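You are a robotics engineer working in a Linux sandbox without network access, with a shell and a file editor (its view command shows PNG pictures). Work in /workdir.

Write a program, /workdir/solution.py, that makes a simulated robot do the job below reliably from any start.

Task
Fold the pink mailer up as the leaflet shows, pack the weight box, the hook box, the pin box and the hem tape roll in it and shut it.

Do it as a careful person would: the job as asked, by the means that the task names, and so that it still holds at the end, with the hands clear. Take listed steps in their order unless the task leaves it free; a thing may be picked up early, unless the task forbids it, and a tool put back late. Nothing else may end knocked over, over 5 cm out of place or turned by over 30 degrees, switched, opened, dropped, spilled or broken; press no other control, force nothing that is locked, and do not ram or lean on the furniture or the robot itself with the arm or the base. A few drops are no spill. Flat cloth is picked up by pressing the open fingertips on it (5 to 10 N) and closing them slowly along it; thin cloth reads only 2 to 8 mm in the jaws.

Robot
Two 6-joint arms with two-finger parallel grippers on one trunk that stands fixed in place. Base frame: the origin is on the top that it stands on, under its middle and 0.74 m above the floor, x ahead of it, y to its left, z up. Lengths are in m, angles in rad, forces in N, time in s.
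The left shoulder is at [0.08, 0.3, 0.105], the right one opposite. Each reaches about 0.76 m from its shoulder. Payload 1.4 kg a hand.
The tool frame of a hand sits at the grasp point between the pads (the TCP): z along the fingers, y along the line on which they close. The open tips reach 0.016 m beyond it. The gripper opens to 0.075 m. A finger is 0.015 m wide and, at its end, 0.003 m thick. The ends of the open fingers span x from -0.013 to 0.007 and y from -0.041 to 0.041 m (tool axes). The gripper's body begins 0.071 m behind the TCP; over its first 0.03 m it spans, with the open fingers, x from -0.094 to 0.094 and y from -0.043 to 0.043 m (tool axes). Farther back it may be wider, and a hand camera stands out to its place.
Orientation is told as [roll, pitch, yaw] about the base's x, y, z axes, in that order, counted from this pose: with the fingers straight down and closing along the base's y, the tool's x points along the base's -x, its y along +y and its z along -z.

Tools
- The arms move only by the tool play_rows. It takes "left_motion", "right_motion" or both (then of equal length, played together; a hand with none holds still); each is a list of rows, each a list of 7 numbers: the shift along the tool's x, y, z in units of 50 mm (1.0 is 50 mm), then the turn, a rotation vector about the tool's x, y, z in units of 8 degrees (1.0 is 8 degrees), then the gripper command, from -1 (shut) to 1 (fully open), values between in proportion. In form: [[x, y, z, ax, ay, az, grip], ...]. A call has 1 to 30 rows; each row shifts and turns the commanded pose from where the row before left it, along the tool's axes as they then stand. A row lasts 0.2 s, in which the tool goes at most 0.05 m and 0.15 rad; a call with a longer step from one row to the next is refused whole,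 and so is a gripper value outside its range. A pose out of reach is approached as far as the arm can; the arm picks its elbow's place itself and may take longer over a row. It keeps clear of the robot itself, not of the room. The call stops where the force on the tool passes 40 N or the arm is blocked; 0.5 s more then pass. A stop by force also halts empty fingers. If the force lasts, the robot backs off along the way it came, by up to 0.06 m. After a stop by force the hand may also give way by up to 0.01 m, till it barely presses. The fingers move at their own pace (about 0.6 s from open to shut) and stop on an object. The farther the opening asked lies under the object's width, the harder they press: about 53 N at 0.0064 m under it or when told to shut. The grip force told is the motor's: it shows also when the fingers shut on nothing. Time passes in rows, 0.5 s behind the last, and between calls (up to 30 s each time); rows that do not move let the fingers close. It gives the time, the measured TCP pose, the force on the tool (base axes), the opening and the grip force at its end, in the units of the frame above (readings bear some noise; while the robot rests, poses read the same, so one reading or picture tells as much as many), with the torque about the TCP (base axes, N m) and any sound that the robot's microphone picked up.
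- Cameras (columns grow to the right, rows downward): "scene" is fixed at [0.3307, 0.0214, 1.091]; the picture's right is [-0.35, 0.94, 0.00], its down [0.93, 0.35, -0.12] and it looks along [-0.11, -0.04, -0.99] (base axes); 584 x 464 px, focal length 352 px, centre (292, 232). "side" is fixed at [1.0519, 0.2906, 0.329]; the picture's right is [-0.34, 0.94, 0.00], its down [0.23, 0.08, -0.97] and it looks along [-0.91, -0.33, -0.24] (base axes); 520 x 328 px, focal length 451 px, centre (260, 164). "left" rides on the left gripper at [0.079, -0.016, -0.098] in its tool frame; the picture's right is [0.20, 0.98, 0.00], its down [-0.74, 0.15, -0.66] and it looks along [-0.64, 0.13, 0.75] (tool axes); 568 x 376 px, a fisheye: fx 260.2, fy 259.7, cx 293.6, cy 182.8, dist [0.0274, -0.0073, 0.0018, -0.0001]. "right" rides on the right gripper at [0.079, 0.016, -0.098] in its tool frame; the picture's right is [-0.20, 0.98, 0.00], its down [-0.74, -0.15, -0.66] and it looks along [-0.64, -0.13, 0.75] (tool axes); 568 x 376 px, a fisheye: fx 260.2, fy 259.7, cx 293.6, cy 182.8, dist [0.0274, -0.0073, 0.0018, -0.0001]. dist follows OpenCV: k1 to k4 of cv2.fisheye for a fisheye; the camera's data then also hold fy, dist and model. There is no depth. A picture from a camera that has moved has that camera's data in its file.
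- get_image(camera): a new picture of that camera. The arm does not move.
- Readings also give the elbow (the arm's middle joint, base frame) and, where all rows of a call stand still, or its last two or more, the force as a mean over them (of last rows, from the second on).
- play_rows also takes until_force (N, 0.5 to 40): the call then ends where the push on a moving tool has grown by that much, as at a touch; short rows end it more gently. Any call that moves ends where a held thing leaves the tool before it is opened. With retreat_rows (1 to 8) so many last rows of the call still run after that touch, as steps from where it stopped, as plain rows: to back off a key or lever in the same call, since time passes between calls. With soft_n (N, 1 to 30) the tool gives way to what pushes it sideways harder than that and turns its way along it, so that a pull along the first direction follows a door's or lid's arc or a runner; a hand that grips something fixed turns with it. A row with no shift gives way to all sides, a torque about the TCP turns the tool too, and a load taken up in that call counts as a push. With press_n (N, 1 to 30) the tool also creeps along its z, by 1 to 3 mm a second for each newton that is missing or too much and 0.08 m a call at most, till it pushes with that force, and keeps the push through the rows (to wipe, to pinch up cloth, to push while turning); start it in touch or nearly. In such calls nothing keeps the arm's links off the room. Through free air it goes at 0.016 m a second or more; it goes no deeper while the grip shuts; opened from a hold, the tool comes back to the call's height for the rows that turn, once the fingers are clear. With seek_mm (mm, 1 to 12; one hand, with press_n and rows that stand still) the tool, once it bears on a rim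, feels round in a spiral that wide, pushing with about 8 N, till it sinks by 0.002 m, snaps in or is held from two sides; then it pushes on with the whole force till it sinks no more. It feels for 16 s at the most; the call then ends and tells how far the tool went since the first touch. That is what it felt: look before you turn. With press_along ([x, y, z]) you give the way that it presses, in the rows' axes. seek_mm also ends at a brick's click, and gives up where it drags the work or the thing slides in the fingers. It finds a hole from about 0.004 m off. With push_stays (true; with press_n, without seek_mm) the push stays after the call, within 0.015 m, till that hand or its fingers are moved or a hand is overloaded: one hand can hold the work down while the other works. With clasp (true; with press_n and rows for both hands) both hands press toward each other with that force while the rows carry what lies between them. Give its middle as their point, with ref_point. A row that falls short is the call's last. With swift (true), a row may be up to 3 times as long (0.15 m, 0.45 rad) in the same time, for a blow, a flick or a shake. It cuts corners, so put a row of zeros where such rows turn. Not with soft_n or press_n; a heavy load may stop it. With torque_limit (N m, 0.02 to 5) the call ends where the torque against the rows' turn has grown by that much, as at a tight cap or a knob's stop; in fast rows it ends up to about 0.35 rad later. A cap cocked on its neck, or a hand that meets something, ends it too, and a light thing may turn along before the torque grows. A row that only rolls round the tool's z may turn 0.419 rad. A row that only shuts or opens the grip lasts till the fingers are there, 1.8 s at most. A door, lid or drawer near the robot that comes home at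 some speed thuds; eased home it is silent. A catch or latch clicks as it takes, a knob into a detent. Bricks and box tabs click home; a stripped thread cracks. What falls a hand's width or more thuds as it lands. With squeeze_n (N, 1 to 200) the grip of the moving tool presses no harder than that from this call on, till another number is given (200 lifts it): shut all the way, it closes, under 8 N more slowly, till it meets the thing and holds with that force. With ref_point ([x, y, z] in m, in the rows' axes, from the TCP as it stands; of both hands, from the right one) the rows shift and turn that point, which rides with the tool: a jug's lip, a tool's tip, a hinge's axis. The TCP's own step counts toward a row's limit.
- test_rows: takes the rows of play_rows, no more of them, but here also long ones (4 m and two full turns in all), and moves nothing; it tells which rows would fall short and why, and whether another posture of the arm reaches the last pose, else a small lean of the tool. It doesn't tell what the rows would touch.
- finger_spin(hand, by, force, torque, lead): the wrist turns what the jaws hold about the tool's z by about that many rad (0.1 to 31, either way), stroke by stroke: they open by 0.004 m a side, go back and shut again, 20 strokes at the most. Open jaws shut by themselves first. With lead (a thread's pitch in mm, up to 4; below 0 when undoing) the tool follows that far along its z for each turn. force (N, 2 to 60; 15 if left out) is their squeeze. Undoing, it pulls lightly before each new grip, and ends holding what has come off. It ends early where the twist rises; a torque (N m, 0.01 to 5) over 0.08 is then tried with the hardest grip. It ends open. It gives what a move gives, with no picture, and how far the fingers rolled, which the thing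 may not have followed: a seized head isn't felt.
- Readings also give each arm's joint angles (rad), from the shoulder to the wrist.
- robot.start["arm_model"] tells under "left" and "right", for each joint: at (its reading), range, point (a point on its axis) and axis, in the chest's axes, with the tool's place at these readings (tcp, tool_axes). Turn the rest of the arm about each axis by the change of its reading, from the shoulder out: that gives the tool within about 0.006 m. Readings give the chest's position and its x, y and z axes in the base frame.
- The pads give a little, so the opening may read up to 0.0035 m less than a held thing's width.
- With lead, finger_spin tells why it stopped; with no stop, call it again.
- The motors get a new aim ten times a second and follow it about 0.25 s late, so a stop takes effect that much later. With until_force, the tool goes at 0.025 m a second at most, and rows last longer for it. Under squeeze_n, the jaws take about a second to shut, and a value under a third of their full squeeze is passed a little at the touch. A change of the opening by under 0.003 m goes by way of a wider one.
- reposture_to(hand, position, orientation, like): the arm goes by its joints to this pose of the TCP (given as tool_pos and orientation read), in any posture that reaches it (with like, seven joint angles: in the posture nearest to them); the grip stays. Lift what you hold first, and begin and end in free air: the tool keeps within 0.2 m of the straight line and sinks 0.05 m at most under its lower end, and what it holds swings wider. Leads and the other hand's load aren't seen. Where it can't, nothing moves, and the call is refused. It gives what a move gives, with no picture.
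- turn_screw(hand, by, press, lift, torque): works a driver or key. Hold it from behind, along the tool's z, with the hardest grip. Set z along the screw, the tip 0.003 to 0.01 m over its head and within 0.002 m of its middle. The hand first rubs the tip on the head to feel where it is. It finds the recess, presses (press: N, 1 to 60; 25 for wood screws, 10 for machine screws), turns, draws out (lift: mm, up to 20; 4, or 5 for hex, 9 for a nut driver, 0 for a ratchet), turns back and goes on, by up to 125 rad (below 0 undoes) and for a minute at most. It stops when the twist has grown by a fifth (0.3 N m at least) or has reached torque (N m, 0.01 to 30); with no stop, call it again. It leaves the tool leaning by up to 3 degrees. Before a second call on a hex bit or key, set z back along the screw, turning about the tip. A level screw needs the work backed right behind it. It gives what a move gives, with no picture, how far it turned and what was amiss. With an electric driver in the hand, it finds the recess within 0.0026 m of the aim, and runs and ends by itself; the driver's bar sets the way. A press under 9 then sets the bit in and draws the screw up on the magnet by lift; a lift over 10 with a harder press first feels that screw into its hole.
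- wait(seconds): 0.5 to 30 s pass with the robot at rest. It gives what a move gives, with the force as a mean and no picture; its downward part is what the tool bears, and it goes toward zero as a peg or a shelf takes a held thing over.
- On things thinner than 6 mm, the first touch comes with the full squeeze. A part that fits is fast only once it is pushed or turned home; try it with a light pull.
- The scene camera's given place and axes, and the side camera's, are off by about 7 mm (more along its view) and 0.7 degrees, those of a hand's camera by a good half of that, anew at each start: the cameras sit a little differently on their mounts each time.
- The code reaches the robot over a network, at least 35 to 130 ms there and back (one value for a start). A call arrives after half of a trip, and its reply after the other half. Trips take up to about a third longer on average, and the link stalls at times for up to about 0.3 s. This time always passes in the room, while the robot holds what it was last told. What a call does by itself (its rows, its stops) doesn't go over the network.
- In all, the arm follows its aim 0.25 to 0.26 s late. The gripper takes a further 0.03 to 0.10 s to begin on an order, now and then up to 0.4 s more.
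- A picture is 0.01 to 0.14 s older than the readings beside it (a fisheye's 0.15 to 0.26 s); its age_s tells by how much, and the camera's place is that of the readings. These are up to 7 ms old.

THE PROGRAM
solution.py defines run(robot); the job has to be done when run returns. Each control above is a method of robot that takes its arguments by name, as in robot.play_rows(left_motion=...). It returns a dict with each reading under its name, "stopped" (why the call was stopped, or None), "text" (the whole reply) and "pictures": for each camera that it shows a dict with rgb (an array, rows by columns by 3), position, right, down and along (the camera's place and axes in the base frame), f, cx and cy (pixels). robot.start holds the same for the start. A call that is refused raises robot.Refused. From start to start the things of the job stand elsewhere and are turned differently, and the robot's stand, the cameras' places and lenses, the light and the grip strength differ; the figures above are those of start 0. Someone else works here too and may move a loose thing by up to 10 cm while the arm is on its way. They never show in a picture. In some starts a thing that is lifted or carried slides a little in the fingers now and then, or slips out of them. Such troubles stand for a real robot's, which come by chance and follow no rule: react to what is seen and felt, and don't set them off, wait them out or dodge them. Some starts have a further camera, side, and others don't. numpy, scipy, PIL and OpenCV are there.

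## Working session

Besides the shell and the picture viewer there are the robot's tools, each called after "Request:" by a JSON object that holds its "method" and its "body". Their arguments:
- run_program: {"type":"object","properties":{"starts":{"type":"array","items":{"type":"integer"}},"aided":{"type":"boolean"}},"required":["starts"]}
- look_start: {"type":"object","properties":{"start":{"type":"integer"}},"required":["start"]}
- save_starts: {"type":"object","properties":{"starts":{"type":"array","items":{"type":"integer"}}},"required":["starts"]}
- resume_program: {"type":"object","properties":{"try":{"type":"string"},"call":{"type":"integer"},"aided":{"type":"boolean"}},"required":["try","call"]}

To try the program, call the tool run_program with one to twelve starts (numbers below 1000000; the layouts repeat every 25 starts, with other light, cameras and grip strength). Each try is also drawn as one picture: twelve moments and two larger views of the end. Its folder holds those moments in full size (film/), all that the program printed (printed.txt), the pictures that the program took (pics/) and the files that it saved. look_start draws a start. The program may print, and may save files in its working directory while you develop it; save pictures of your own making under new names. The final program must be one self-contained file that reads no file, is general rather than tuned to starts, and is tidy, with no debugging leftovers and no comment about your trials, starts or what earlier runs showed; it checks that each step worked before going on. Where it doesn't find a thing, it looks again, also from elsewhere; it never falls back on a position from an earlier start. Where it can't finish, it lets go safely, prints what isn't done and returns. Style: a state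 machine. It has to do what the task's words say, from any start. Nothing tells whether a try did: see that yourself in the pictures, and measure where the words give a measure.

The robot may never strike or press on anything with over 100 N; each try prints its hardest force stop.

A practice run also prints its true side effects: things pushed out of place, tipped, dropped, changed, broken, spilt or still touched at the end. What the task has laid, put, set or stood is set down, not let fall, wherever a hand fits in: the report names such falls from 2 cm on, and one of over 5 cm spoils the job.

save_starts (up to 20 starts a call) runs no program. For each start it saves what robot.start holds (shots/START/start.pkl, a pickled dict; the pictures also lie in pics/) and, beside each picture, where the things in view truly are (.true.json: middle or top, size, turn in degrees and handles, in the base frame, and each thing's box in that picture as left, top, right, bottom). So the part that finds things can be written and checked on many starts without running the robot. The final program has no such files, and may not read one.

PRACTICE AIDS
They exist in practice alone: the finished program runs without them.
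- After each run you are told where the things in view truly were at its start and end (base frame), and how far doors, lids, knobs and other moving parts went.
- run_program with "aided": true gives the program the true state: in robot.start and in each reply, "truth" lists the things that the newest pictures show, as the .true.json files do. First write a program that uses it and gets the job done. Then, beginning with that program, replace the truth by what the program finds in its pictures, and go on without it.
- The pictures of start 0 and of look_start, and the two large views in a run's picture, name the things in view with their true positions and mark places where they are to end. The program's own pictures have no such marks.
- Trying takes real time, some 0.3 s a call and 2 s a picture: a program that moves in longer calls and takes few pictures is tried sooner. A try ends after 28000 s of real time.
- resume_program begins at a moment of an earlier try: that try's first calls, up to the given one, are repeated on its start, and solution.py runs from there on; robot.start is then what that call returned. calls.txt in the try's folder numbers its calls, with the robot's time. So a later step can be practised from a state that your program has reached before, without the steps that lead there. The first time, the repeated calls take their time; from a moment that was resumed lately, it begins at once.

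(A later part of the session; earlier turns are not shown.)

```bash
cd /workdir/src; cp -r /workdir/src /workdir/dev/src_068; cat f_job.py
```

```text
# ---------------------------------------------------------------- the folds, in the mailer's frame

BALANCE = vec(0, 50, 0)
FRICTION = 0.6
PIN = 7.0
WINGS = ('left lid wing', 'right lid wing')

# Rolling in a side flap. Each stage gives the box's roll, the angles of the flap's three creases and the leading
# finger's place on the inner wall (along, depth).
LIFTING = [(10, -4, 0, 0, 92, 30), (10, -4, 0, 0, 90, -22), (10, -4, 0, 0, 50, -21), (0, 12, 5, 5, 48, -9)]
RAISING = [(0, 35, 9, 8, 46, -3), (0, 62, 7, 6, 45, -2), (0, 86, 6, 5, 45, -2)]
ROLLING = [(0, 90, 35, 9, 45, -2), (0, 90, 70, 10, 45, -2), (0, 90, 97, 28, 45, -2), (0, 90, 98, 50, 50, -2),
           (0, 90, 98, 58, 57, -2)]
UNLOCKED = (90, 72, 107)
FLAP_MISHAPS = [UNLOCKED, (50, 52, 61), (60, 55, 10), (8, 60, 6), (0, 0, 0)]


def flap_parts(end):
    return [f'{end} {part}' for part in ('outer wall', 'wall top', 'inner wall')]


def end_parts(end):
    return flap_parts(end) + [f'{end} front ear', f'{end} back ear']


class Grip:
    """A pinch on a standing panel: the hand's pose in the mailer's frame once the creases are at the angles."""

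    def __init__(self, panel, angles, pose):
        self.panel, self.angles, self.pose = panel, angles, pose
        self.wide = 62.0 if 'tuck' in panel else 40.0

    def found(self, mailer):
        """The hand's pose for taking hold of the panel as it stands; a wall or flap turns to the fingers by itself."""
        wanted = Mailer(Frame(), self.angles).panel_frames()[self.panel]
        pose = mailer.panel_frames()[self.panel] @ wanted.inverse() @ self.pose
        return pose if 'ear' in self.panel else Frame(mailer.frame.R @ self.pose.R, pose.p)


def front_grips(angle):
    """Grips on the front wall; a positive tilt leans the hand toward the nearer end."""
    hinge = Frame(about(EX, 90 - angle), (0, -HALF_WIDTH, 0))
    return [Grip('front wall', {'front wall': angle}, hinge @ at_tip(lean(180 * (x > 0), tilt, camera), vec(x, 0, 36)))
            for x in (-50, 50) for tilt in (-30, -15, 0, 15, 30) for camera in (0, 180)]


def ear_grips(end):
    ear = f'{end} back ear'
    return [Grip(ear, {'back wall': 91, ear: 90}, at_tip(lean(90, tilt, -90), vec(END[end] * EAR_HINGE, 20, 26)))
            for tilt in (15, 25, 35)]


def end_grips(end):
    wall = f'{end} outer wall'
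    return [Grip(wall, {wall: 90}, at_tip(lean(90, tilt, camera), vec(END[end] * 94.5, y, 32)))
            for y in (-25, 0, 25) for tilt in (-15, 0, 15, 30) for camera in (-90, 90)]


FRONT_GRIPS = front_grips(86)
STEEP_GRIPS = front_grips(102)
EAR_GRIPS = {end: ear_grips(end) for end in SIDES}
END_GRIPS = {end: end_grips(end) for end in SIDES}


def hand_stage(side, poses, blocks, gap, push=(0, 0, 0)):
    return Stage(side, np.array([pose.R for pose in poses]), np.array([pose(TIP) for pose in poses]), blocks, gap, push)


def held_panels(grip):
    return end_parts(grip.panel.split()[0]) if 'outer' in grip.panel else [grip.panel] + ['lid'] * ('tuck' in grip.panel)


def gripping(side, grips, shape):
    """The grips as one stage."""
    return hand_stage(side, [grip.pose for grip in grips], shape.folded(grips[0].angles).blocks(held_panels(grips[0])), 20.0)


def finding(side, grips, shape, push=(0, 0, 0)):
    """The grips on the panel as it stands, as one stage."""
    return hand_stage(side, [grip.found(shape) for grip in grips], shape.blocks(held_panels(grips[0])), 20.0, push)


def riding(side, shape, panel, point, force=None, blocks=()):
    """The fingertips at a place on the flat blank, carried along by a panel; force is added to what the crease needs."""
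    part, frame = PANELS[panel], shape.panel_frames()[panel]
    if force is not None:
        force += crease_torque(panel, shape.angles[panel]) / ((point - part.hinge) @ part.outward)
    return pointing(side, frame(point), shape.blocks() + list(blocks), frame.R[:, 2] * (force or 0))


def wall_stages(shape, wall):
    """Stages that get under a wall, push it over and down, and let it spring back; and what the holder keeps clear of.

    The way in under the back wall is at the lid's far corner, and from there down behind the rising lid.
    """
    back = wall == 'back wall'

    def raised(angles):
        return shape.folded(angles) if angles[wall] > shape.angles[wall] - 10 else shape

    def bent(angle):
        """The lid bends back where it meets the holding hand."""
        return shape.folded({wall: angle, 'lid': -1.25 * max(0, angle - 103) * back})

    def behind(angle, depth, pushing=True):
        force = back * np.interp(angle, (60, 100, 130), (1, 2, 7)) if pushing else None
        return riding('right', bent(angle), wall, vec(48, 113 * PANELS[wall].outward[1], depth), force)

    if back:
        path = [(0, 0, 112, 285, 25), (0, 0, 106, 280, -20), (0, 0, 74, 254, -22), (18, 12, 72, 246, -12),
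                (34, 18, 68, 215, -12), (48, 12, 60, 170, -12)]
        entry = [riding('right', raised({wall: angle, 'lid': lid}), 'lid', vec(*point)) for angle, lid, *point in path]
    else:
        path = [(0, 48, -150, 25), (0, 48, -146, -20), (0, 48, -121, -24), (30, 48, -114, -14)]
        entry = [riding('right', raised({wall: angle}), wall, vec(*point)) for angle, *point in path]
    stops = [(65, -5), (90, -5), (115, -3), (133, -3), (138, -4)] + [(144, -4), (149, -4)] * (not back)
    over = [behind(*stop) for stop in stops]
    away = [behind(*stop, False) for stop in ((stops[-1][0] - 15, -9), (105, -9), (80, -35))]
    if back:
        leaning = [block for angle in (55, 75) for block in shape.folded({wall: angle, 'lid': -22}).blocks()]
        away[1:] = [behind(90, -16, False), pointing('right', vec(150, 112, 30), leaning)]
    clear = bent(110).blocks() + bent(stops[-1][0]).blocks(('lid', 'tuck flap') + WINGS)
    return entry + over + away, pressing('left', vec(45, -13, CARD) if back else vec(35, 22, CARD), clear, -EZ * 10)


def ear_stages(shape, ear):
    """Stages that lead the fingertips down behind an ear and round its crease, low enough not to tip its wall."""
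    x, y = PANELS[ear].outward[0], PANELS[PANELS[ear].parent].outward[1]
    side, start, peak = ear.split()[0], shape.angles[ear], 153 if 'front' in ear else 165
    if 'front' in ear and start < 25:
        start = min(start, -36)
    wings = [block for tipped in (-8, 5, 18)
             for block in shape.folded({'back wall': min(95, shape.angles['back wall'] + tipped)}).halo(WINGS, 10)]

    def behind(angle, depth, height, force=None):
        point = vec(x * 136, y * (HALF_WIDTH + height), depth)
        return riding(side, shape.folded({ear: angle}), ear, point, force, wings)

    entry = shape.panel_frames()[ear](vec(x * 136, y * (HALF_WIDTH + 25), -22))
    if start < 0:
        along = vec(x * (EAR_HINGE + 40 * cosd(start)), y * (HALF_WIDTH + 25), 57 * sind(start) - 24)
        entry = shape.panel_frames()[PANELS[ear].parent](along)
    first = max(start + 15, 0)
    angles = np.linspace(first, peak, int((peak - first) / 22) + 2)
    pushes = [behind(angle, -5, np.interp(angle, (70, 120), (15, 32)), 0) for angle in angles]
    return ([pointing(side, entry, shape.blocks() + wings + shape.halo([ear], 8))] + pushes
            + [behind(peak - 20, -7, 50), behind(peak - 40, -7, 80)])


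def rolled(end, roll):
    """The mailer's frame with one end raised, the other end's crease staying on the table."""
    pivot, R = vec(-END[end] * HALF_LENGTH, 0, 0), about(EY, -END[end] * roll)
    return Frame(R, pivot - R @ pivot)


def flap_stops(shape, side):
    """The stages that a side flap has yet to go through."""
    outer, top, inner = (shape.angles[part] for part in flap_parts(side))
    if max(outer, top) < 22:
        return LIFTING + RAISING + ROLLING
    now = (90, min(top, 70), 10) if outer > 75 else (outer, top, inner)
    ahead = [(0, *np.maximum(angles, now), along, depth) for _, *angles, along, depth in RAISING + ROLLING]
    return [(0, *now, 45, -26)] + list(dict.fromkeys(ahead))


def flap_stages(shape, side, stops):
    """One finger stands a side flap up and rolls it in; once it curls, the other finger keeps the outer wall upright."""
    (outer, _, inner), end, stages = flap_parts(side), END[side], []
    ways = [(y, sway, camera) for y in (-12, 0, 12) for sway in (-36, -24, -12, 0, 12, 24, 36) for camera in (-90, 90)]
    ys, sways, _ = np.array(ways).T
    for roll, wall, top, curl, along, depth in stops:
        state = shape.moved(rolled(side, roll)).folded(dict(zip(flap_parts(side), (wall, top, curl))))
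        frames = state.panel_frames()
        leading = frames[inner](vec(end * (INNER_HINGE + along), 0, depth))
        push = frames[inner].R[:, 2] * np.interp(wall + top, (0, 90, 125), (0, 1.3, 2.8)) * (depth > -10)
        tilt, gap = np.interp(wall + top, (92, 125), (55, 40)), np.interp(wall, (35, 62, 86), (0, 20, 60))
        if top + curl > 60:
            height = np.interp(wall + top + curl, (160, 215, 246), (50, 42, 16))
            span = leading - frames[outer](vec(end * (HALF_LENGTH + height), 0, min(-2, depth / 2)))
            tilt, gap = np.degrees(np.arctan2(span[2], -end * span[0])), np.linalg.norm(span) - 4
            push = push + frames[outer].R[:, 2] * 1.5 * (depth > -10) - EZ * np.interp(top + curl, (80, 125), (0, 2.5))
        axes = np.array([lean(90 + 90 * end, min(tilt, 60), camera) @ about(EY, sway) for _, sway, camera in ways])
        tips = leading + vec(end * cosd(tilt), 0, -sind(tilt)) * (gap / 2 + 2) + axes[:, :, 2] * 3 + ys[:, None] * EY
        blocks = state.blocks(end_parts(side)) + state.halo(WINGS + ('lid',), 15)
        stages.append(Stage(side, axes, tips, blocks, min(gap, FULL_GAP), push, (sways / 35) ** 2 + ((ys - 12) / 8) ** 2))
    return stages


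def homing_stage(shape, side):
    """The fingertips bear on a rolled wall's top, their ends lying across it."""
    poses = [at_tip(lean(90, tilt, camera), vec(END[side] * 94.5, y, WALL_HEIGHT + 4))
             for y in (0, -18, 18) for tilt in (-12, 0, 12, 24) for camera in (0, 180, 40, -40, 140, -140)]
    return hand_stage(side, poses, shape.blocks(end_parts(side)) + shape.halo(WINGS + ('lid',), 8), 0.0, -EZ * 11)


# ---------------------------------------------------------------- packing

OVER = Frame(p=EZ * 78)


def placing_stages(side, notion, place, blocks):
    """The notion's grips with it held over a place, and standing there."""
    return [hand_stage(side, [raised @ place @ grip for grip in notion.grips()], blocks, notion.width) for raised in (OVER, Frame())]


def carrying_stages(side, start, goal, load, gap, blocks):
    """Stages from one hand pose to another that keep a load (points in the tool's frame) low and clear of things."""
    outward, heights = np.mgrid[-160:161:20, 45:215:14].reshape(2, -1)
    stages = []
    for q in np.linspace(joints_of(side, start), joints_of(side, goal), int(np.linalg.norm(goal.p - start.p) / 28) + 3)[1:-1]:
        pose = tool_frame(side, q)
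        tips = pose(TIP) * [1, 1, 0] + np.outer(outward, vec(np.cos(q[0]), np.sin(q[0]), 0)) + np.outer(heights, EZ)
        gaps = block_gaps(tips[:, None] + (load - TIP) @ pose.R.T, 0, blocks)
        stages.append(Stage(side, np.array([pose.R] * len(tips)), tips, blocks, gap, bias=shortfall(gaps, 16, 2) + (heights / 70) ** 2))
    first, last = (hand_stage(side, [pose], [], gap) for pose in (start, goal))
    return [first] + stages + [last]


def sweep_stages(side, shape):
    """The open fingers go down in front of the first two boxes and push them to the back."""
    return [hand_stage(side, [at_tip(lean(90, tilt, -90), vec(0, y, z)) for tilt in (6, 12, 18, 24, 30)], shape.blocks(), 70)
            for y, z in ((-42, 90), (-40, 13), (11, 13), (-5, 13), (-25, 90))]


# ---------------------------------------------------------------- shutting, in the mailer's frame

def tuck_pinches(side, slants, places):
    """Hand poses on the flat blank that pinch the tuck flap, coming from its free edge or slanting in from the side."""
    flat = [np.column_stack([np.cross(closing, -EY), closing, -EY]) for closing in (EZ, -EZ)]
    return [at_tip(about(EZ, -END[side] * slant) @ R, vec(END[side] * x, TUCK_HINGE + y, CARD / 2))
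            for slant in slants for R in flat for x, y in places]


def tuck_grips(side):
    upright = {'back wall': 89, 'lid': 0, 'tuck flap': 0}
    frame = Mailer(Frame(), upright).panel_frames()['tuck flap']
    return [Grip('tuck flap', upright, frame @ pose) for pose in tuck_pinches(side, (15, 30, 45, 60), [(-25, 18), (0, 18)])]


TUCK_GRIPS = {side: tuck_grips(side) for side in SIDES}


def wing_angles(first, peak=146):
    return np.linspace(first + 10, peak, max(1, int((peak - first) / 22) + 1))


def wing_stages(shape, side):
    """Stages that lead the fingertips round a lid wing's crease from behind, and let it spring back."""
    wing = f'{side} lid wing'

    def behind(angle, depth, force=None):
        return riding(side, shape.folded({wing: angle}), wing, 
                      vec(END[side] * np.interp(angle, (10, 35, 100), (124, 129, 123)), 203, depth), force)

    first = shape.angles[wing]
    pushes = [behind(angle, -4, 0) for angle in wing_angles(first)]
    return [behind(first, -26)] + pushes + [behind(126, -8), behind(105, -9), behind(80, -30)]


CREASED = {'lid': 12, 'tuck flap': 52}
TUCK_STOPS = [(-5, 0), (-10, 25), (-14, 50), (-14, 75), (-14, 100), (8, 78), (26, 60), (42, 48), (16, 52)]


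def tuck_stages(shape, side):
    """The lid's and the tuck flap's angles while a pinch creases the flap, then draws the lid and its wings down."""
    pinches, stages = tuck_pinches(side, (15, 30, 45, 60, 75), [(x, 26) for x in (0, 25, 50)]), []
    for lid, tuck in TUCK_STOPS:
        state = shape.folded({'lid': lid, 'tuck flap': tuck})
        frame = state.panel_frames()['tuck flap']
        stages.append(hand_stage(side, [frame @ pinch for pinch in pinches], state.blocks(['tuck flap']), 3.0, -EZ * 2))
    return stages + [hand_stage(side, [frame @ Frame(p=EY * 46) @ pinch for pinch in pinches], state.blocks(['tuck flap']), 36.0)]


# Shutting with one open hand: the front finger bears the tuck flap down and bends it in, the rear finger joins in to
# lower the lid and then presses it home alone. Each stage gives the lid's and the flap's angle, and then either the
# hand's tilt and gap or how far the rear finger stays off the lid.
LOWERING = [(30, 66, 0, 62), (43, 74, 0, 62)]
TUCKING = [(47, 92, 9), (51, 107, 6), (55, 115, 0), (64, 114, -1), (72, 112, -1)]
HOMING = [(75, 102, 17, 50), (79, 98, 6, 60), (85, 93, 3, 64), (92, 89, 0, 64)]


def shut_stages(shape, side):
    ways, stages = [(sway, camera) for sway in (-36, -24, -12, 0, 12, 24, 36) for camera in (0, 180)], []
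    first = shape.angles['lid'], shape.angles['tuck flap'] + 3, 0, 62
    for row in [first] * 2 + [row for row in LOWERING if row[0] > first[0] + 8] + TUCKING + HOMING:
        lid, tuck, *hand = row
        state = shape.folded({'lid': lid, 'tuck flap': tuck})
        frames = state.panel_frames()
        front = frames['tuck flap'](vec(0, TUCK_HINGE + 37, 1))
        rear = frames['lid'](vec(0, TUCK_HINGE - 37, -hand[0] if row in TUCKING else 1))
        if row in TUCKING:
            hand = np.degrees(np.arctan2(*(rear - front)[:0:-1])), np.linalg.norm(rear - front)
        tilt, gap = hand
        half = vec(0, cosd(tilt), sind(tilt)) * gap / 2
        tips = (rear - half if row in HOMING else front + half) + EZ * 24 * (not stages)
        if row in HOMING:
            push = -EZ * np.interp(lid, (76, 92), (2, 7))
        else:
            push = frames['tuck flap'].R[:, 2] * 0.065 * np.clip(tuck - 52, 0, 50) - EZ * (lid > 52)
        axes = np.array([lean(90, tilt, camera) @ about(EY, sway) for sway, camera in ways])
        blocks = state.blocks(('lid', 'tuck flap', 'front wall') + WINGS)
        stages.append(Stage(side, axes, tips, blocks, gap, push, np.array([(sway / 24) ** 2 for sway, _ in ways])))
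    return stages


def backstop_stages(shape, side):
    """Stages that set the fingertips behind the back wall."""
    blocks = [block for lid in (36, 72) for block in shape.folded({'lid': lid}).moved(Frame(p=-EY * 7)).blocks()]
    return [pointing(side, vec(0, HALF_WIDTH + away, 48), blocks, -EY * force) for away, force in ((26, 0), (-1, 4))]
```

```bash
cd /workdir/src; sed -n 1,400p g_job.py
```

```text
# ---------------------------------------------------------------- the job

WATCH_POSE = {side: Frame(lean(60 * m, 40, -100 * m), (340, -290 * m, 200)) for side, m in MIRROR.items()}
REGRIP = 60.0
DWELL = 8.0


class Job:
    def __init__(self, robot):
        self.rig = Rig(robot)
        self.eyes = Eyes(self.rig)
        self.mailer = self.edge = self.tray = self.hold = None
        self.outcomes, self.fixed = [], {}
        self.notions, self.packed, self.locked = {}, [], []
        self.last_held, self.squeezes = None, [10, 18, 6]
        self.swept, self.placed_for = False, None

    @property
    def shape(self):
        return self.mailer.moved(Frame())

    @property
    def room(self):
        return [(self.edge, vec(-2000, 0, -100), vec(2000, 2000, 0)), self.tray] + FEET

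    def angle(self, crease):
        return self.mailer.angles[crease]

    def go(self, side, pose, gap=0.0):
        self.eyes.inform_arm(side)
        self.rig.travel(side, pose, gap, self.room + self.mailer.blocks())

    def park(self, side):
        if np.linalg.norm(self.rig.told[side].pose.p - WATCH_POSE[side].p) > 5:
            self.go(side, WATCH_POSE[side], self.rig.told[side].gap)

    def withdraw(self, side, distance=40.0):
        told = self.rig.told[side]
        self.rig.move(side, [Aim(told.pose, told.gap), Aim(backed(side, told.pose, distance), told.gap, 20)])

    def stroke(self, stages, alike=False):
        """The way through the stages from where the mailer lies, clear of the other arm as it stands."""
        stroke = Stroke(self.rig, stages, self.mailer.frame, self.room, self.rig.balls(OTHER[stages[0].side]), alike)
        print('   stroke', stroke.side, round(stroke.cost), stroke.note)
        return stroke

    def refer(self, side, aims, panel='floor'):
        """Look with a hand's camera, and return its aims carried along to where a panel is now seen."""
        before = self.mailer.panel_frames()[panel]
        self.look(side)
        change = self.mailer.panel_frames()[panel] @ before.inverse()
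        if max(np.linalg.norm(change(aim.pose.p) - aim.pose.p) for aim in aims) > 30:
            raise Trouble('the mailer has moved')
        return [aim.moved(change) for aim in aims]

    def enter(self, side, aims, panel='floor'):
        """Bring a hand to the first aim of a stroke; returns the aims as the hand's camera corrects them from there."""
        self.go(side, aims[0].pose, aims[0].gap)
        return self.refer(side, aims, panel)

    def press(self, side, aims):
        """Set the shut fingertips down at the first of some aims and bear on the card; returns the corrected aims."""
        _, *aims = self.enter(side, [Aim(Frame(p=EZ * 21) @ aims[0].pose, 0)] + aims)
        down = Frame(p=-EZ * 8) @ aims[0].pose
        self.rig.move(side, [Aim(down, 0, SLOW), Aim(down, 0, SLOW, aims[0].push[2] * EZ)])
        return aims

    # ---- looking

    def viewpoints(self, side, count=6):
        """Hand poses, as unlike each other as may be, from which the camera sees much of the blank."""
        random, rim = self.rig.random, card_rims(self.mailer)
        axes = ANY_AXES[random.integers(len(ANY_AXES), size=2500)]
        places = random.uniform((140, -200, 80), (400, 200, 180), (len(axes), 3))
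        joints, room = solve_joints(side, axes, places)
        joints = joints[room > 0.25]
        things, robot = self.rig.clearance(side, joints, FULL_GAP, self.room, self.rig.balls(OTHER[side]))
        joints = joints[(things > 55) & (robot > 65)]
        showing = np.array([self.eyes.showing(side, tool_frame(side, q), rim) for q in joints])
        joints = joints[showing > np.percentile(showing, 60)] * vec(2, 1, 1, 1, 1, 0.7)
        chosen = [self.rig.joints(side) * vec(2, 1, 1, 1, 1, 0.7)]
        for _ in range(count):
            chosen.append(joints[np.linalg.norm(joints[:, None] - chosen, axis=2).min(1).argmax()])
        return [tool_frame(side, q / vec(2, 1, 1, 1, 1, 0.7)) for q in sorted(chosen[1:], key=lambda q: q[5])]

    def survey(self):
        """Find the blank, learn from it how the cameras and joints err, and then find the table's edge and the tray."""
        scenes, views = [self.eyes.take('scene')], []
        found = self.eyes.search(scenes[0], Mailer(Frame()), range(0, 360, 8))
        self.mailer = self.eyes.fit(scenes, [found], np.r_[12, 12, 5, [0] * len(CREASES)])
        self.edge = find_edge(scenes, self.mailer.frame)
        self.tray = Frame(), vec(-800, -800, 0), vec(800, 800, 26)
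        for side in SIDES:
            for number, pose in enumerate(self.viewpoints(side)):
                self.rig.travel(side, pose, FULL_GAP, self.room, 40)
                self.rig.rest()
                views.append(self.eyes.take(side))
                if side == 'left' and number % 2:
                    scenes.append(self.eyes.take('scene'))
            self.rig.travel(side, WATCH_POSE[side], FULL_GAP, self.room, 40)
        self.mailer = self.eyes.calibrate(scenes[:1] + views, self.mailer)
        for scene in scenes[1:]:
            scene.place = scenes[0].place
        self.edge = find_edge(scenes, self.mailer.frame)
        self.tray = find_tray(scenes), -np.r_[TRAY_SIZE, 200] / 2, np.r_[TRAY_SIZE, 52] / 2
        for name in NOTIONS:
            self.spot(name, scenes, self.tray[0].p, 150)

    def expect(self, angles):
        """Note a fold that is about to be made; it may come off wholly, in part or not at all."""
        self.outcomes = [{name: share * angle + (1 - share) * self.angle(name) for name, angle in angles.items()} for share in (1, 0.5, 0)]

    def look(self, *hands, shift=8.0, loose=()):
        """Bring what is known of the mailer up to date, with the scene camera and those of both hands or of one.

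        `loose` creases may have sprung back.
        """
        known, outcomes, self.outcomes = self.mailer.folded(self.fixed), self.outcomes or [{}], []
        guesses = [known.folded(angles) for angles in outcomes]
        doubts = [20 if name in outcomes[0] or name in loose else 1.2 if name in self.fixed else 5 if abs(known.angles[name]) > 10 else 3
                  for name in CREASES]
        pictures = [self.eyes.take(camera) for camera in ('scene',) + (hands or SIDES)]
        self.mailer = self.eyes.track(pictures, guesses, np.r_[shift, shift, shift / 2.5, doubts])
        for picture in pictures[1:]:
            self.eyes.inform_arm(picture.camera, self.eyes.stray(picture))

    def inside(self, point):
        """Whether a point lies over the box's floor."""
        return (np.abs(self.mailer.frame.local(point)[:2]) < (HALF_LENGTH, HALF_WIDTH)).all()

    def standing(self, point):
        """The point dropped onto what is under it."""
        on_tray = (np.abs(self.tray[0].local(point)[:2]) < self.tray[2][:2]).all()
        return np.r_[point[:2], TRAY_FLOOR if on_tray else CARD if self.inside(point) else 0]

    def spot(self, name, pictures, near, reach):
        """Note where a thing stands, if the pictures show it within reach of a point."""
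        frame = NOTIONS[name].find(pictures, self.standing(near), reach)
        if frame is not None and self.standing(frame.p)[2] != frame.p[2]:
            frame = NOTIONS[name].find(pictures, self.standing(frame.p), 20)
        if frame is not None:
            self.notions[name] = frame
        return frame is not None

    def hunt(self, name, side):
        """Look for a thing with a hand's camera and with the scene's, from one place after another."""
        tray, box = self.tray[0].p, self.mailer.frame.p
        for place in [self.last_held] * (self.last_held is not None) + [tray, (tray + box) / 2, box]:
            away = place - BASE[side]
            heading, reach = np.degrees(np.arctan2(away[1], away[0])), np.clip(np.linalg.norm(away) - 110, 220, 370)
            self.go(side, Frame(lean(heading, 12, heading + 180), BASE[side] + unit(away) * reach + EZ * 175), FULL_GAP)
            if self.spot(name, [self.eyes.take(side)], place, 170) or self.spot(name, [self.eyes.take('scene')], place, 330):
                return
        raise Trouble(f'the {name} is not to be seen')

    # ---- where to work

    def crowding(self, centres, yaw, packing=False):
        """How badly the mailer would fit at each centre: clear of the tray and the robot, and safe on the table.

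        For `packing`, a hand needs room over the tray, and a lane between the lid and its arm's foot.
        """
        turned, shape = Frame.flat(0, 0, yaw), self.shape
        points = turned(shape.rim_points()) + centres[:, None]
        raised = points[:, points[0, :, 2] > 6]
        robot = np.minimum(np.linalg.norm(raised[..., :2], axis=-1).min(1) - POST_RADIUS, block_gaps(raised, 0, FEET))
        tray = block_gaps(points * [1, 1, not packing], 35 * packing, [self.tray])
        inside = np.min([self.edge.local(centres + turned(point))[:, 1] - least
                         for point, least in ((vec(0, -20, 0), 36), (shape.balance(), 32), (vec(0, HALF_WIDTH, 0), 4))], 0)
        lane = np.linalg.norm((centres + turned(vec(-137, 110, 0)) - BASE['left']), axis=1) if packing else np.inf
        return shortfall(robot, 28, 3) + shortfall(tray, 14, 2.5 + 2 * packing) + shortfall(inside, 0, 2) + shortfall(lane, 320, 7)

    def station(self, usual, tasks, packing=False):
        """The place, near the usual one, where the hands have most room; and the strokes of the first task there.

        A task is the worker's stages, whether it takes the same choice in each, and the holder's stages.
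        """
        here = self.mailer.frame
        grid = np.mgrid[-100:101:20, -160:161:20, 0:1].reshape(3, -1).T + vec(*usual[:2], 0)
        yaws = usual[2] + np.arange(-60, 61, 15)
        places = np.vstack([[*here.p[:2], usual[2] + wrap(here.yaw - usual[2])]] + [grid + EZ * yaw for yaw in yaws])
        priors = np.hstack([self.crowding(here.p[None], here.yaw, packing) / 2] + [self.crowding(grid, yaw, packing) for yaw in yaws])
        priors[1:] += 8 + (((places[1:] - usual) / vec(35, 45, 15)) ** 2).sum(1)
        hopes, best = priors.copy(), (np.inf,)
        for tried in range(120):
            k = hopes.argmin()
            if best[0] < hopes[k] + 15 * len(tasks) + 8 * max(0, tried - 40):
                break
            frame, strokes = Frame.flat(*places[k]) if k else here, []
            try:
                for stages, alike, holding in tasks:
                    strokes.append(Stroke(self.rig, stages, frame, self.room, None, alike))
                    if holding and priors[k] + strokes[-1].cost < best[0]:
                        strokes.append(Stroke(self.rig, holding, frame, self.room, strokes[-1].balls(), True))
                cost = sum(stroke.cost for stroke in strokes)
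            except Trouble:
                cost = np.inf
            best = min(best, (priors[k] + cost, frame, strokes), key=lambda choice: choice[0])
            near = np.maximum(0, 1 - np.linalg.norm((places - places[k]) / vec(70, 70, 35), axis=1))
            hopes = np.maximum(hopes, priors + min(cost, 150) * near)
            hopes[k] = np.inf
        if best[0] > 500:
            raise Trouble('there is no room for the hands')
        print('   station', tried, round(best[0]), best[1].p[:2], round(best[1].yaw % 360), [round(s.cost) for s in best[2]])
        return best[1], *best[2][:2]

    def way_to(self, goal):
        """Places through which the mailer can slide and turn to a goal."""
        start = self.mailer.frame
        if goal is start:
            return [start]
        sweep = (goal.yaw - start.yaw + 120) % 360 - 120
        count = int(max(abs(sweep) / 15, np.linalg.norm(goal.p - start.p) / 40)) + 2
        yaws = start.yaw + np.linspace(0, sweep, count)[1:-1]
        grid = np.mgrid[-140:141:10, -140:141:10, 0:1].reshape(3, -1).T + goal.p
        grid = grid[self.edge.local(grid)[:, 1] > 34]
        costs = [self.crowding(grid, yaw) + ((grid - goal.p) ** 2).sum(1) / 120 ** 2 for yaw in yaws]
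        chain, cost = cheapest_chain([start.p[None]] + [grid] * len(yaws) + [goal.p[None]], [np.zeros(1)] + costs + [np.zeros(1)], 1 / 25)
        print('   way', round(cost))
        return [start] + [Frame.flat(*grid[k, :2], yaw) for k, yaw in zip(chain[1:], yaws)] + [goal]

    # ---- holding and carrying

    def take_hold(self, side, grip):
        """Pinch a panel and bring it to the grip's slope."""
        pose = grip.found(self.mailer)
        _, aim = self.enter(side, [Aim(backed(side, pose, 48), grip.wide), Aim(pose, grip.wide, 12)], grip.panel)
        pose = at_tip(pose.R, aim.pose(TIP))
        self.rig.move(side, [Aim(pose, grip.wide, 12)] + [Aim(pose, gap) for gap in (grip.wide - 15, 20, 10, 0, 0)])
        self.hold = (side, grip)
        if 'ear' not in grip.panel:
            self.rig.move(side, [Aim(self.mailer.frame @ grip.pose, 0, 6)])
        if self.rig.gap(side) < 1:
            raise Trouble(f'the fingers missed the {grip.panel}')
        if 'ear' not in grip.panel:
            self.mailer = self.mailer.folded(grip.angles)
        self.look(shift=12)

    def carry(self, frames):
        side = self.hold[0]
        held = self.mailer.frame.inverse() @ self.rig.told[side].pose
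        raised = [Aim(Frame(p=EZ * 2) @ frame @ held, 0, 18) for frame in frames]
        self.rig.move(side, raised + [Aim(frames[-1] @ held, 0)])
        self.mailer = self.mailer.moved(frames[-1])

    def let_go(self):
        if self.hold:
            (side, grip), self.hold = self.hold, None
            pose = self.rig.told[side].pose
            self.rig.move(side, [Aim(pose, 0)] + [Aim(pose, 40)] * 3 + [Aim(backed(side, pose, 50), 40, 20)])
            self.look(loose=[grip.panel, 'lid'] if 'tuck' in grip.panel else [grip.panel] * (grip.panel not in self.fixed))

    def legs(self, grips, frames, last_side, others):
        """Holds and the stretches of the way that they carry, with few changes of grip.

        The last hold may be asked to be a given hand's, and to keep clear of the other arm's postures.
        """
        holds = [(side, grip) for side in SIDES for grip in grips]
        stages = [gripping(side, grips, self.shape) for side in SIDES]
        costs = [np.hstack([stage.rate(self.rig, frame, self.room)[1] for stage in stages]) for frame in frames]
        ahead = np.hstack([stage.rate(self.rig, frames[-1], self.room, others)[1] + (0 if last_side in (stage.side, None) else np.inf)
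                           for stage in stages])
        choices = []
        for cost in costs[::-1]:
            best = (ahead + cost).argmin()
            changed = REGRIP + ahead[best] + cost[best]
            choices.insert(0, (best, changed < ahead))
            ahead = cost + np.minimum(changed, ahead)
        now, legs = holds.index(self.hold) if self.hold in holds else None, []
        for frame, (best, change) in zip(frames, choices):
            if legs:
                legs[-1][1].append(frame)
            if now is None or change[now]:
                now = best
            if not legs or legs[-1][0] != holds[now]:
                legs.append((holds[now], [frame]))
        print('   legs', np.round(ahead.min()), [(s, describe(g.pose.R), g.pose(TIP).round().tolist(), len(f)) for (s, g), f in legs])
        return legs

    def bring(self, grips, goal, last_side=None, others=None):
        """Slide and turn the mailer to a goal, and keep hold of it."""
        for hold, stretch in self.legs(grips, self.way_to(goal), last_side, others):
            if hold != self.hold:
                self.let_go()
                self.park(OTHER[hold[0]])
                self.take_hold(*hold)
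            if len(stretch) > 1:
                self.park(OTHER[hold[0]])
                self.carry(stretch)
                self.look(shift=15)

    # ---- the folds

    def drag_to_edge(self):
        """Slide the blank till the front wall juts out over the table's edge."""
        here, base = self.edge.local(self.mailer.frame.p), self.edge.local(BASE['right'])
        goal = self.edge(vec(max(here[0], base[0] + 207), HALF_WIDTH + 8, 0))
        for attempt in range(4):
            frame = self.mailer.frame
            shift = frame.local(goal)
            if np.linalg.norm(shift) < 9:
                return
            points = BALANCE + unit(shift) * 60 + EZ * CARD + np.outer((0, 1), shift)
            push = unit(shift) * 10 * FRICTION - EZ * 7
            first, last = self.press('left', self.stroke([pressing('left', point, self.shape.blocks(), push) for point in points]).aims)
            way, gone = frame.R @ unit(shift), 0.0
            while (goal - self.mailer.frame.p) @ way > 4 and self.mailer.frame.local(first.pose(TIP) + way * gone)[1] > -58:
                stride = min(40, 1.3 * (goal - self.mailer.frame.p) @ way + 3)
                gone += stride
                R = between(first.pose, last.pose, min(1, gone / np.linalg.norm(shift))).R
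                self.rig.move('left', [Aim(self.rig.told['left'].pose, 0, push=first.push),
                                       Aim(at_tip(R, first.pose(TIP) + way * gone - EZ * 8), 0, 6, first.push)])
                self.mailer = self.mailer.moved(Frame(p=way * 0.75 * stride) @ self.mailer.frame)
                self.look('right', shift=12)
            self.rig.move('left', [Aim(self.rig.told['left'].pose, 0, push=-EZ * 3)])
            self.withdraw('left', 30)
            self.look()
        raise Trouble('the blank does not slide to the edge')

    def fold_wall(self, wall):
        """The left hand pins the floor while the right hand pushes the wall over, then presses it down to set it."""
        stages, holding = wall_stages(self.shape, wall)
        self.park('right')
        work = Stroke(self.rig, stages, self.mailer.frame, self.room)
        hold = Stroke(self.rig, [holding], self.mailer.frame, self.room, work.balls(slice(4, -3)))
        print('   press', round(hold.cost), hold.note)
        self.press('left', hold.aims)
        aims = self.enter('right', self.stroke(stages).aims)
        self.expect({wall: 70, 'lid': -28} if wall == 'back wall' else {wall: 90, 'left front ear': -35, 'right front ear': -35})
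        self.run('right', aims[1:-3])
        self.rig.rest(DWELL)
        self.run('right', aims[-3:])
        self.withdraw('left', 70)
        self.look()

    def raise_front_wall(self):
        self.drag_to_edge()
        self.fold_wall('front wall')

    def raise_back_wall(self):
        stages, holding = wall_stages(self.shape, 'back wall')
        goal, *_ = self.station(vec(215, -75, 230), [(stages, False, [holding])])
        self.bring(FRONT_GRIPS + STEEP_GRIPS, goal)
        self.let_go()
        self.fold_wall('back wall')

    def fold_ear(self, ear, usual):
        side = ear.split()[0]
        goal, work, _ = self.station(usual, [(ear_stages(self.shape, ear), False, [gripping(OTHER[side], FRONT_GRIPS, self.shape)])])
        self.bring(FRONT_GRIPS, goal, OTHER[side], work.balls())
        aims = self.enter(side, self.stroke(ear_stages(self.shape, ear)).aims, PANELS[ear].parent)
        self.expect({ear: 88})
        self.run(side, aims[1:-2])
        self.rig.rest(2.5)
        self.run(side, aims[-2:])
        self.look(loose=[PANELS[ear].parent])

    def hold_for_flap(self, side, usual):
        """Hold the box by its far end where a side flap can be rolled in.

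        Returns what gives the holder's aim as it rolls the box, and as it lets the back wall yield to the flap's top.
        """
        holder = OTHER[side]
        first = holder not in self.locked
        grips = EAR_GRIPS[holder] if first else END_GRIPS[holder]
        straight = self.shape.folded({'back wall': 91})
        holds = [finding(holder, grips, state, -EZ * PIN) for state in (straight, straight.moved(rolled(side, 10)))]
        goal, work, hold = self.station(usual, [(flap_stages(straight, side, flap_stops(straight, side)), False, holds),
                                                ([homing_stage(straight, side)], True, None)])
        if first and goal is not self.mailer.frame:
            self.bring(FRONT_GRIPS, goal)
            goal = self.mailer.frame
        self.bring([grips[hold.chain[0]]] if first else grips, goal, holder, work.balls())
        mailer, panel = self.mailer, self.hold[1].panel
        held = mailer.panel_frames()[panel].inverse() @ self.rig.told[holder].pose

        def holding(roll=0, yielding=False):
            state = mailer.folded({'back wall': 89 if yielding else 91}).moved(mailer.frame @ rolled(side, roll))
            return Aim(state.panel_frames()[panel] @ held, 0, STEADY, -EZ * (3 if yielding else PIN))

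        return holding

    def fold_flap(self, side, usual):
        """Roll a side flap in, going on from as far as it has come."""
        holder, holding, parts = OTHER[side], self.hold_for_flap(side, usual), flap_parts(side)
        self.rig.move(holder, [holding()])
        self.mailer = self.mailer.folded({'back wall': 88.5})
        stops = flap_stops(self.shape, side)
        aims = self.enter(side, self.stroke(flap_stages(self.shape, side, stops)).aims)
        for stop in stops:
            self.outcomes = [dict(zip(parts, angles)) for angles in FLAP_MISHAPS]
            self.together({side: aims.pop(0), holder: holding(stop[0], stop[2] > 80)})
            if stop == RAISING[-1]:
                self.outcomes = [dict(zip(parts, stop[1:4])), dict(zip(parts, (8, 90, 8)))]
                self.mailer = self.mailer.folded({ear: max(88, self.angle(ear)) for ear in end_parts(side)[3:]})
                aims = self.refer(side, aims)
        self.seat_tabs(side)
        if not self.rig.clicks:
```

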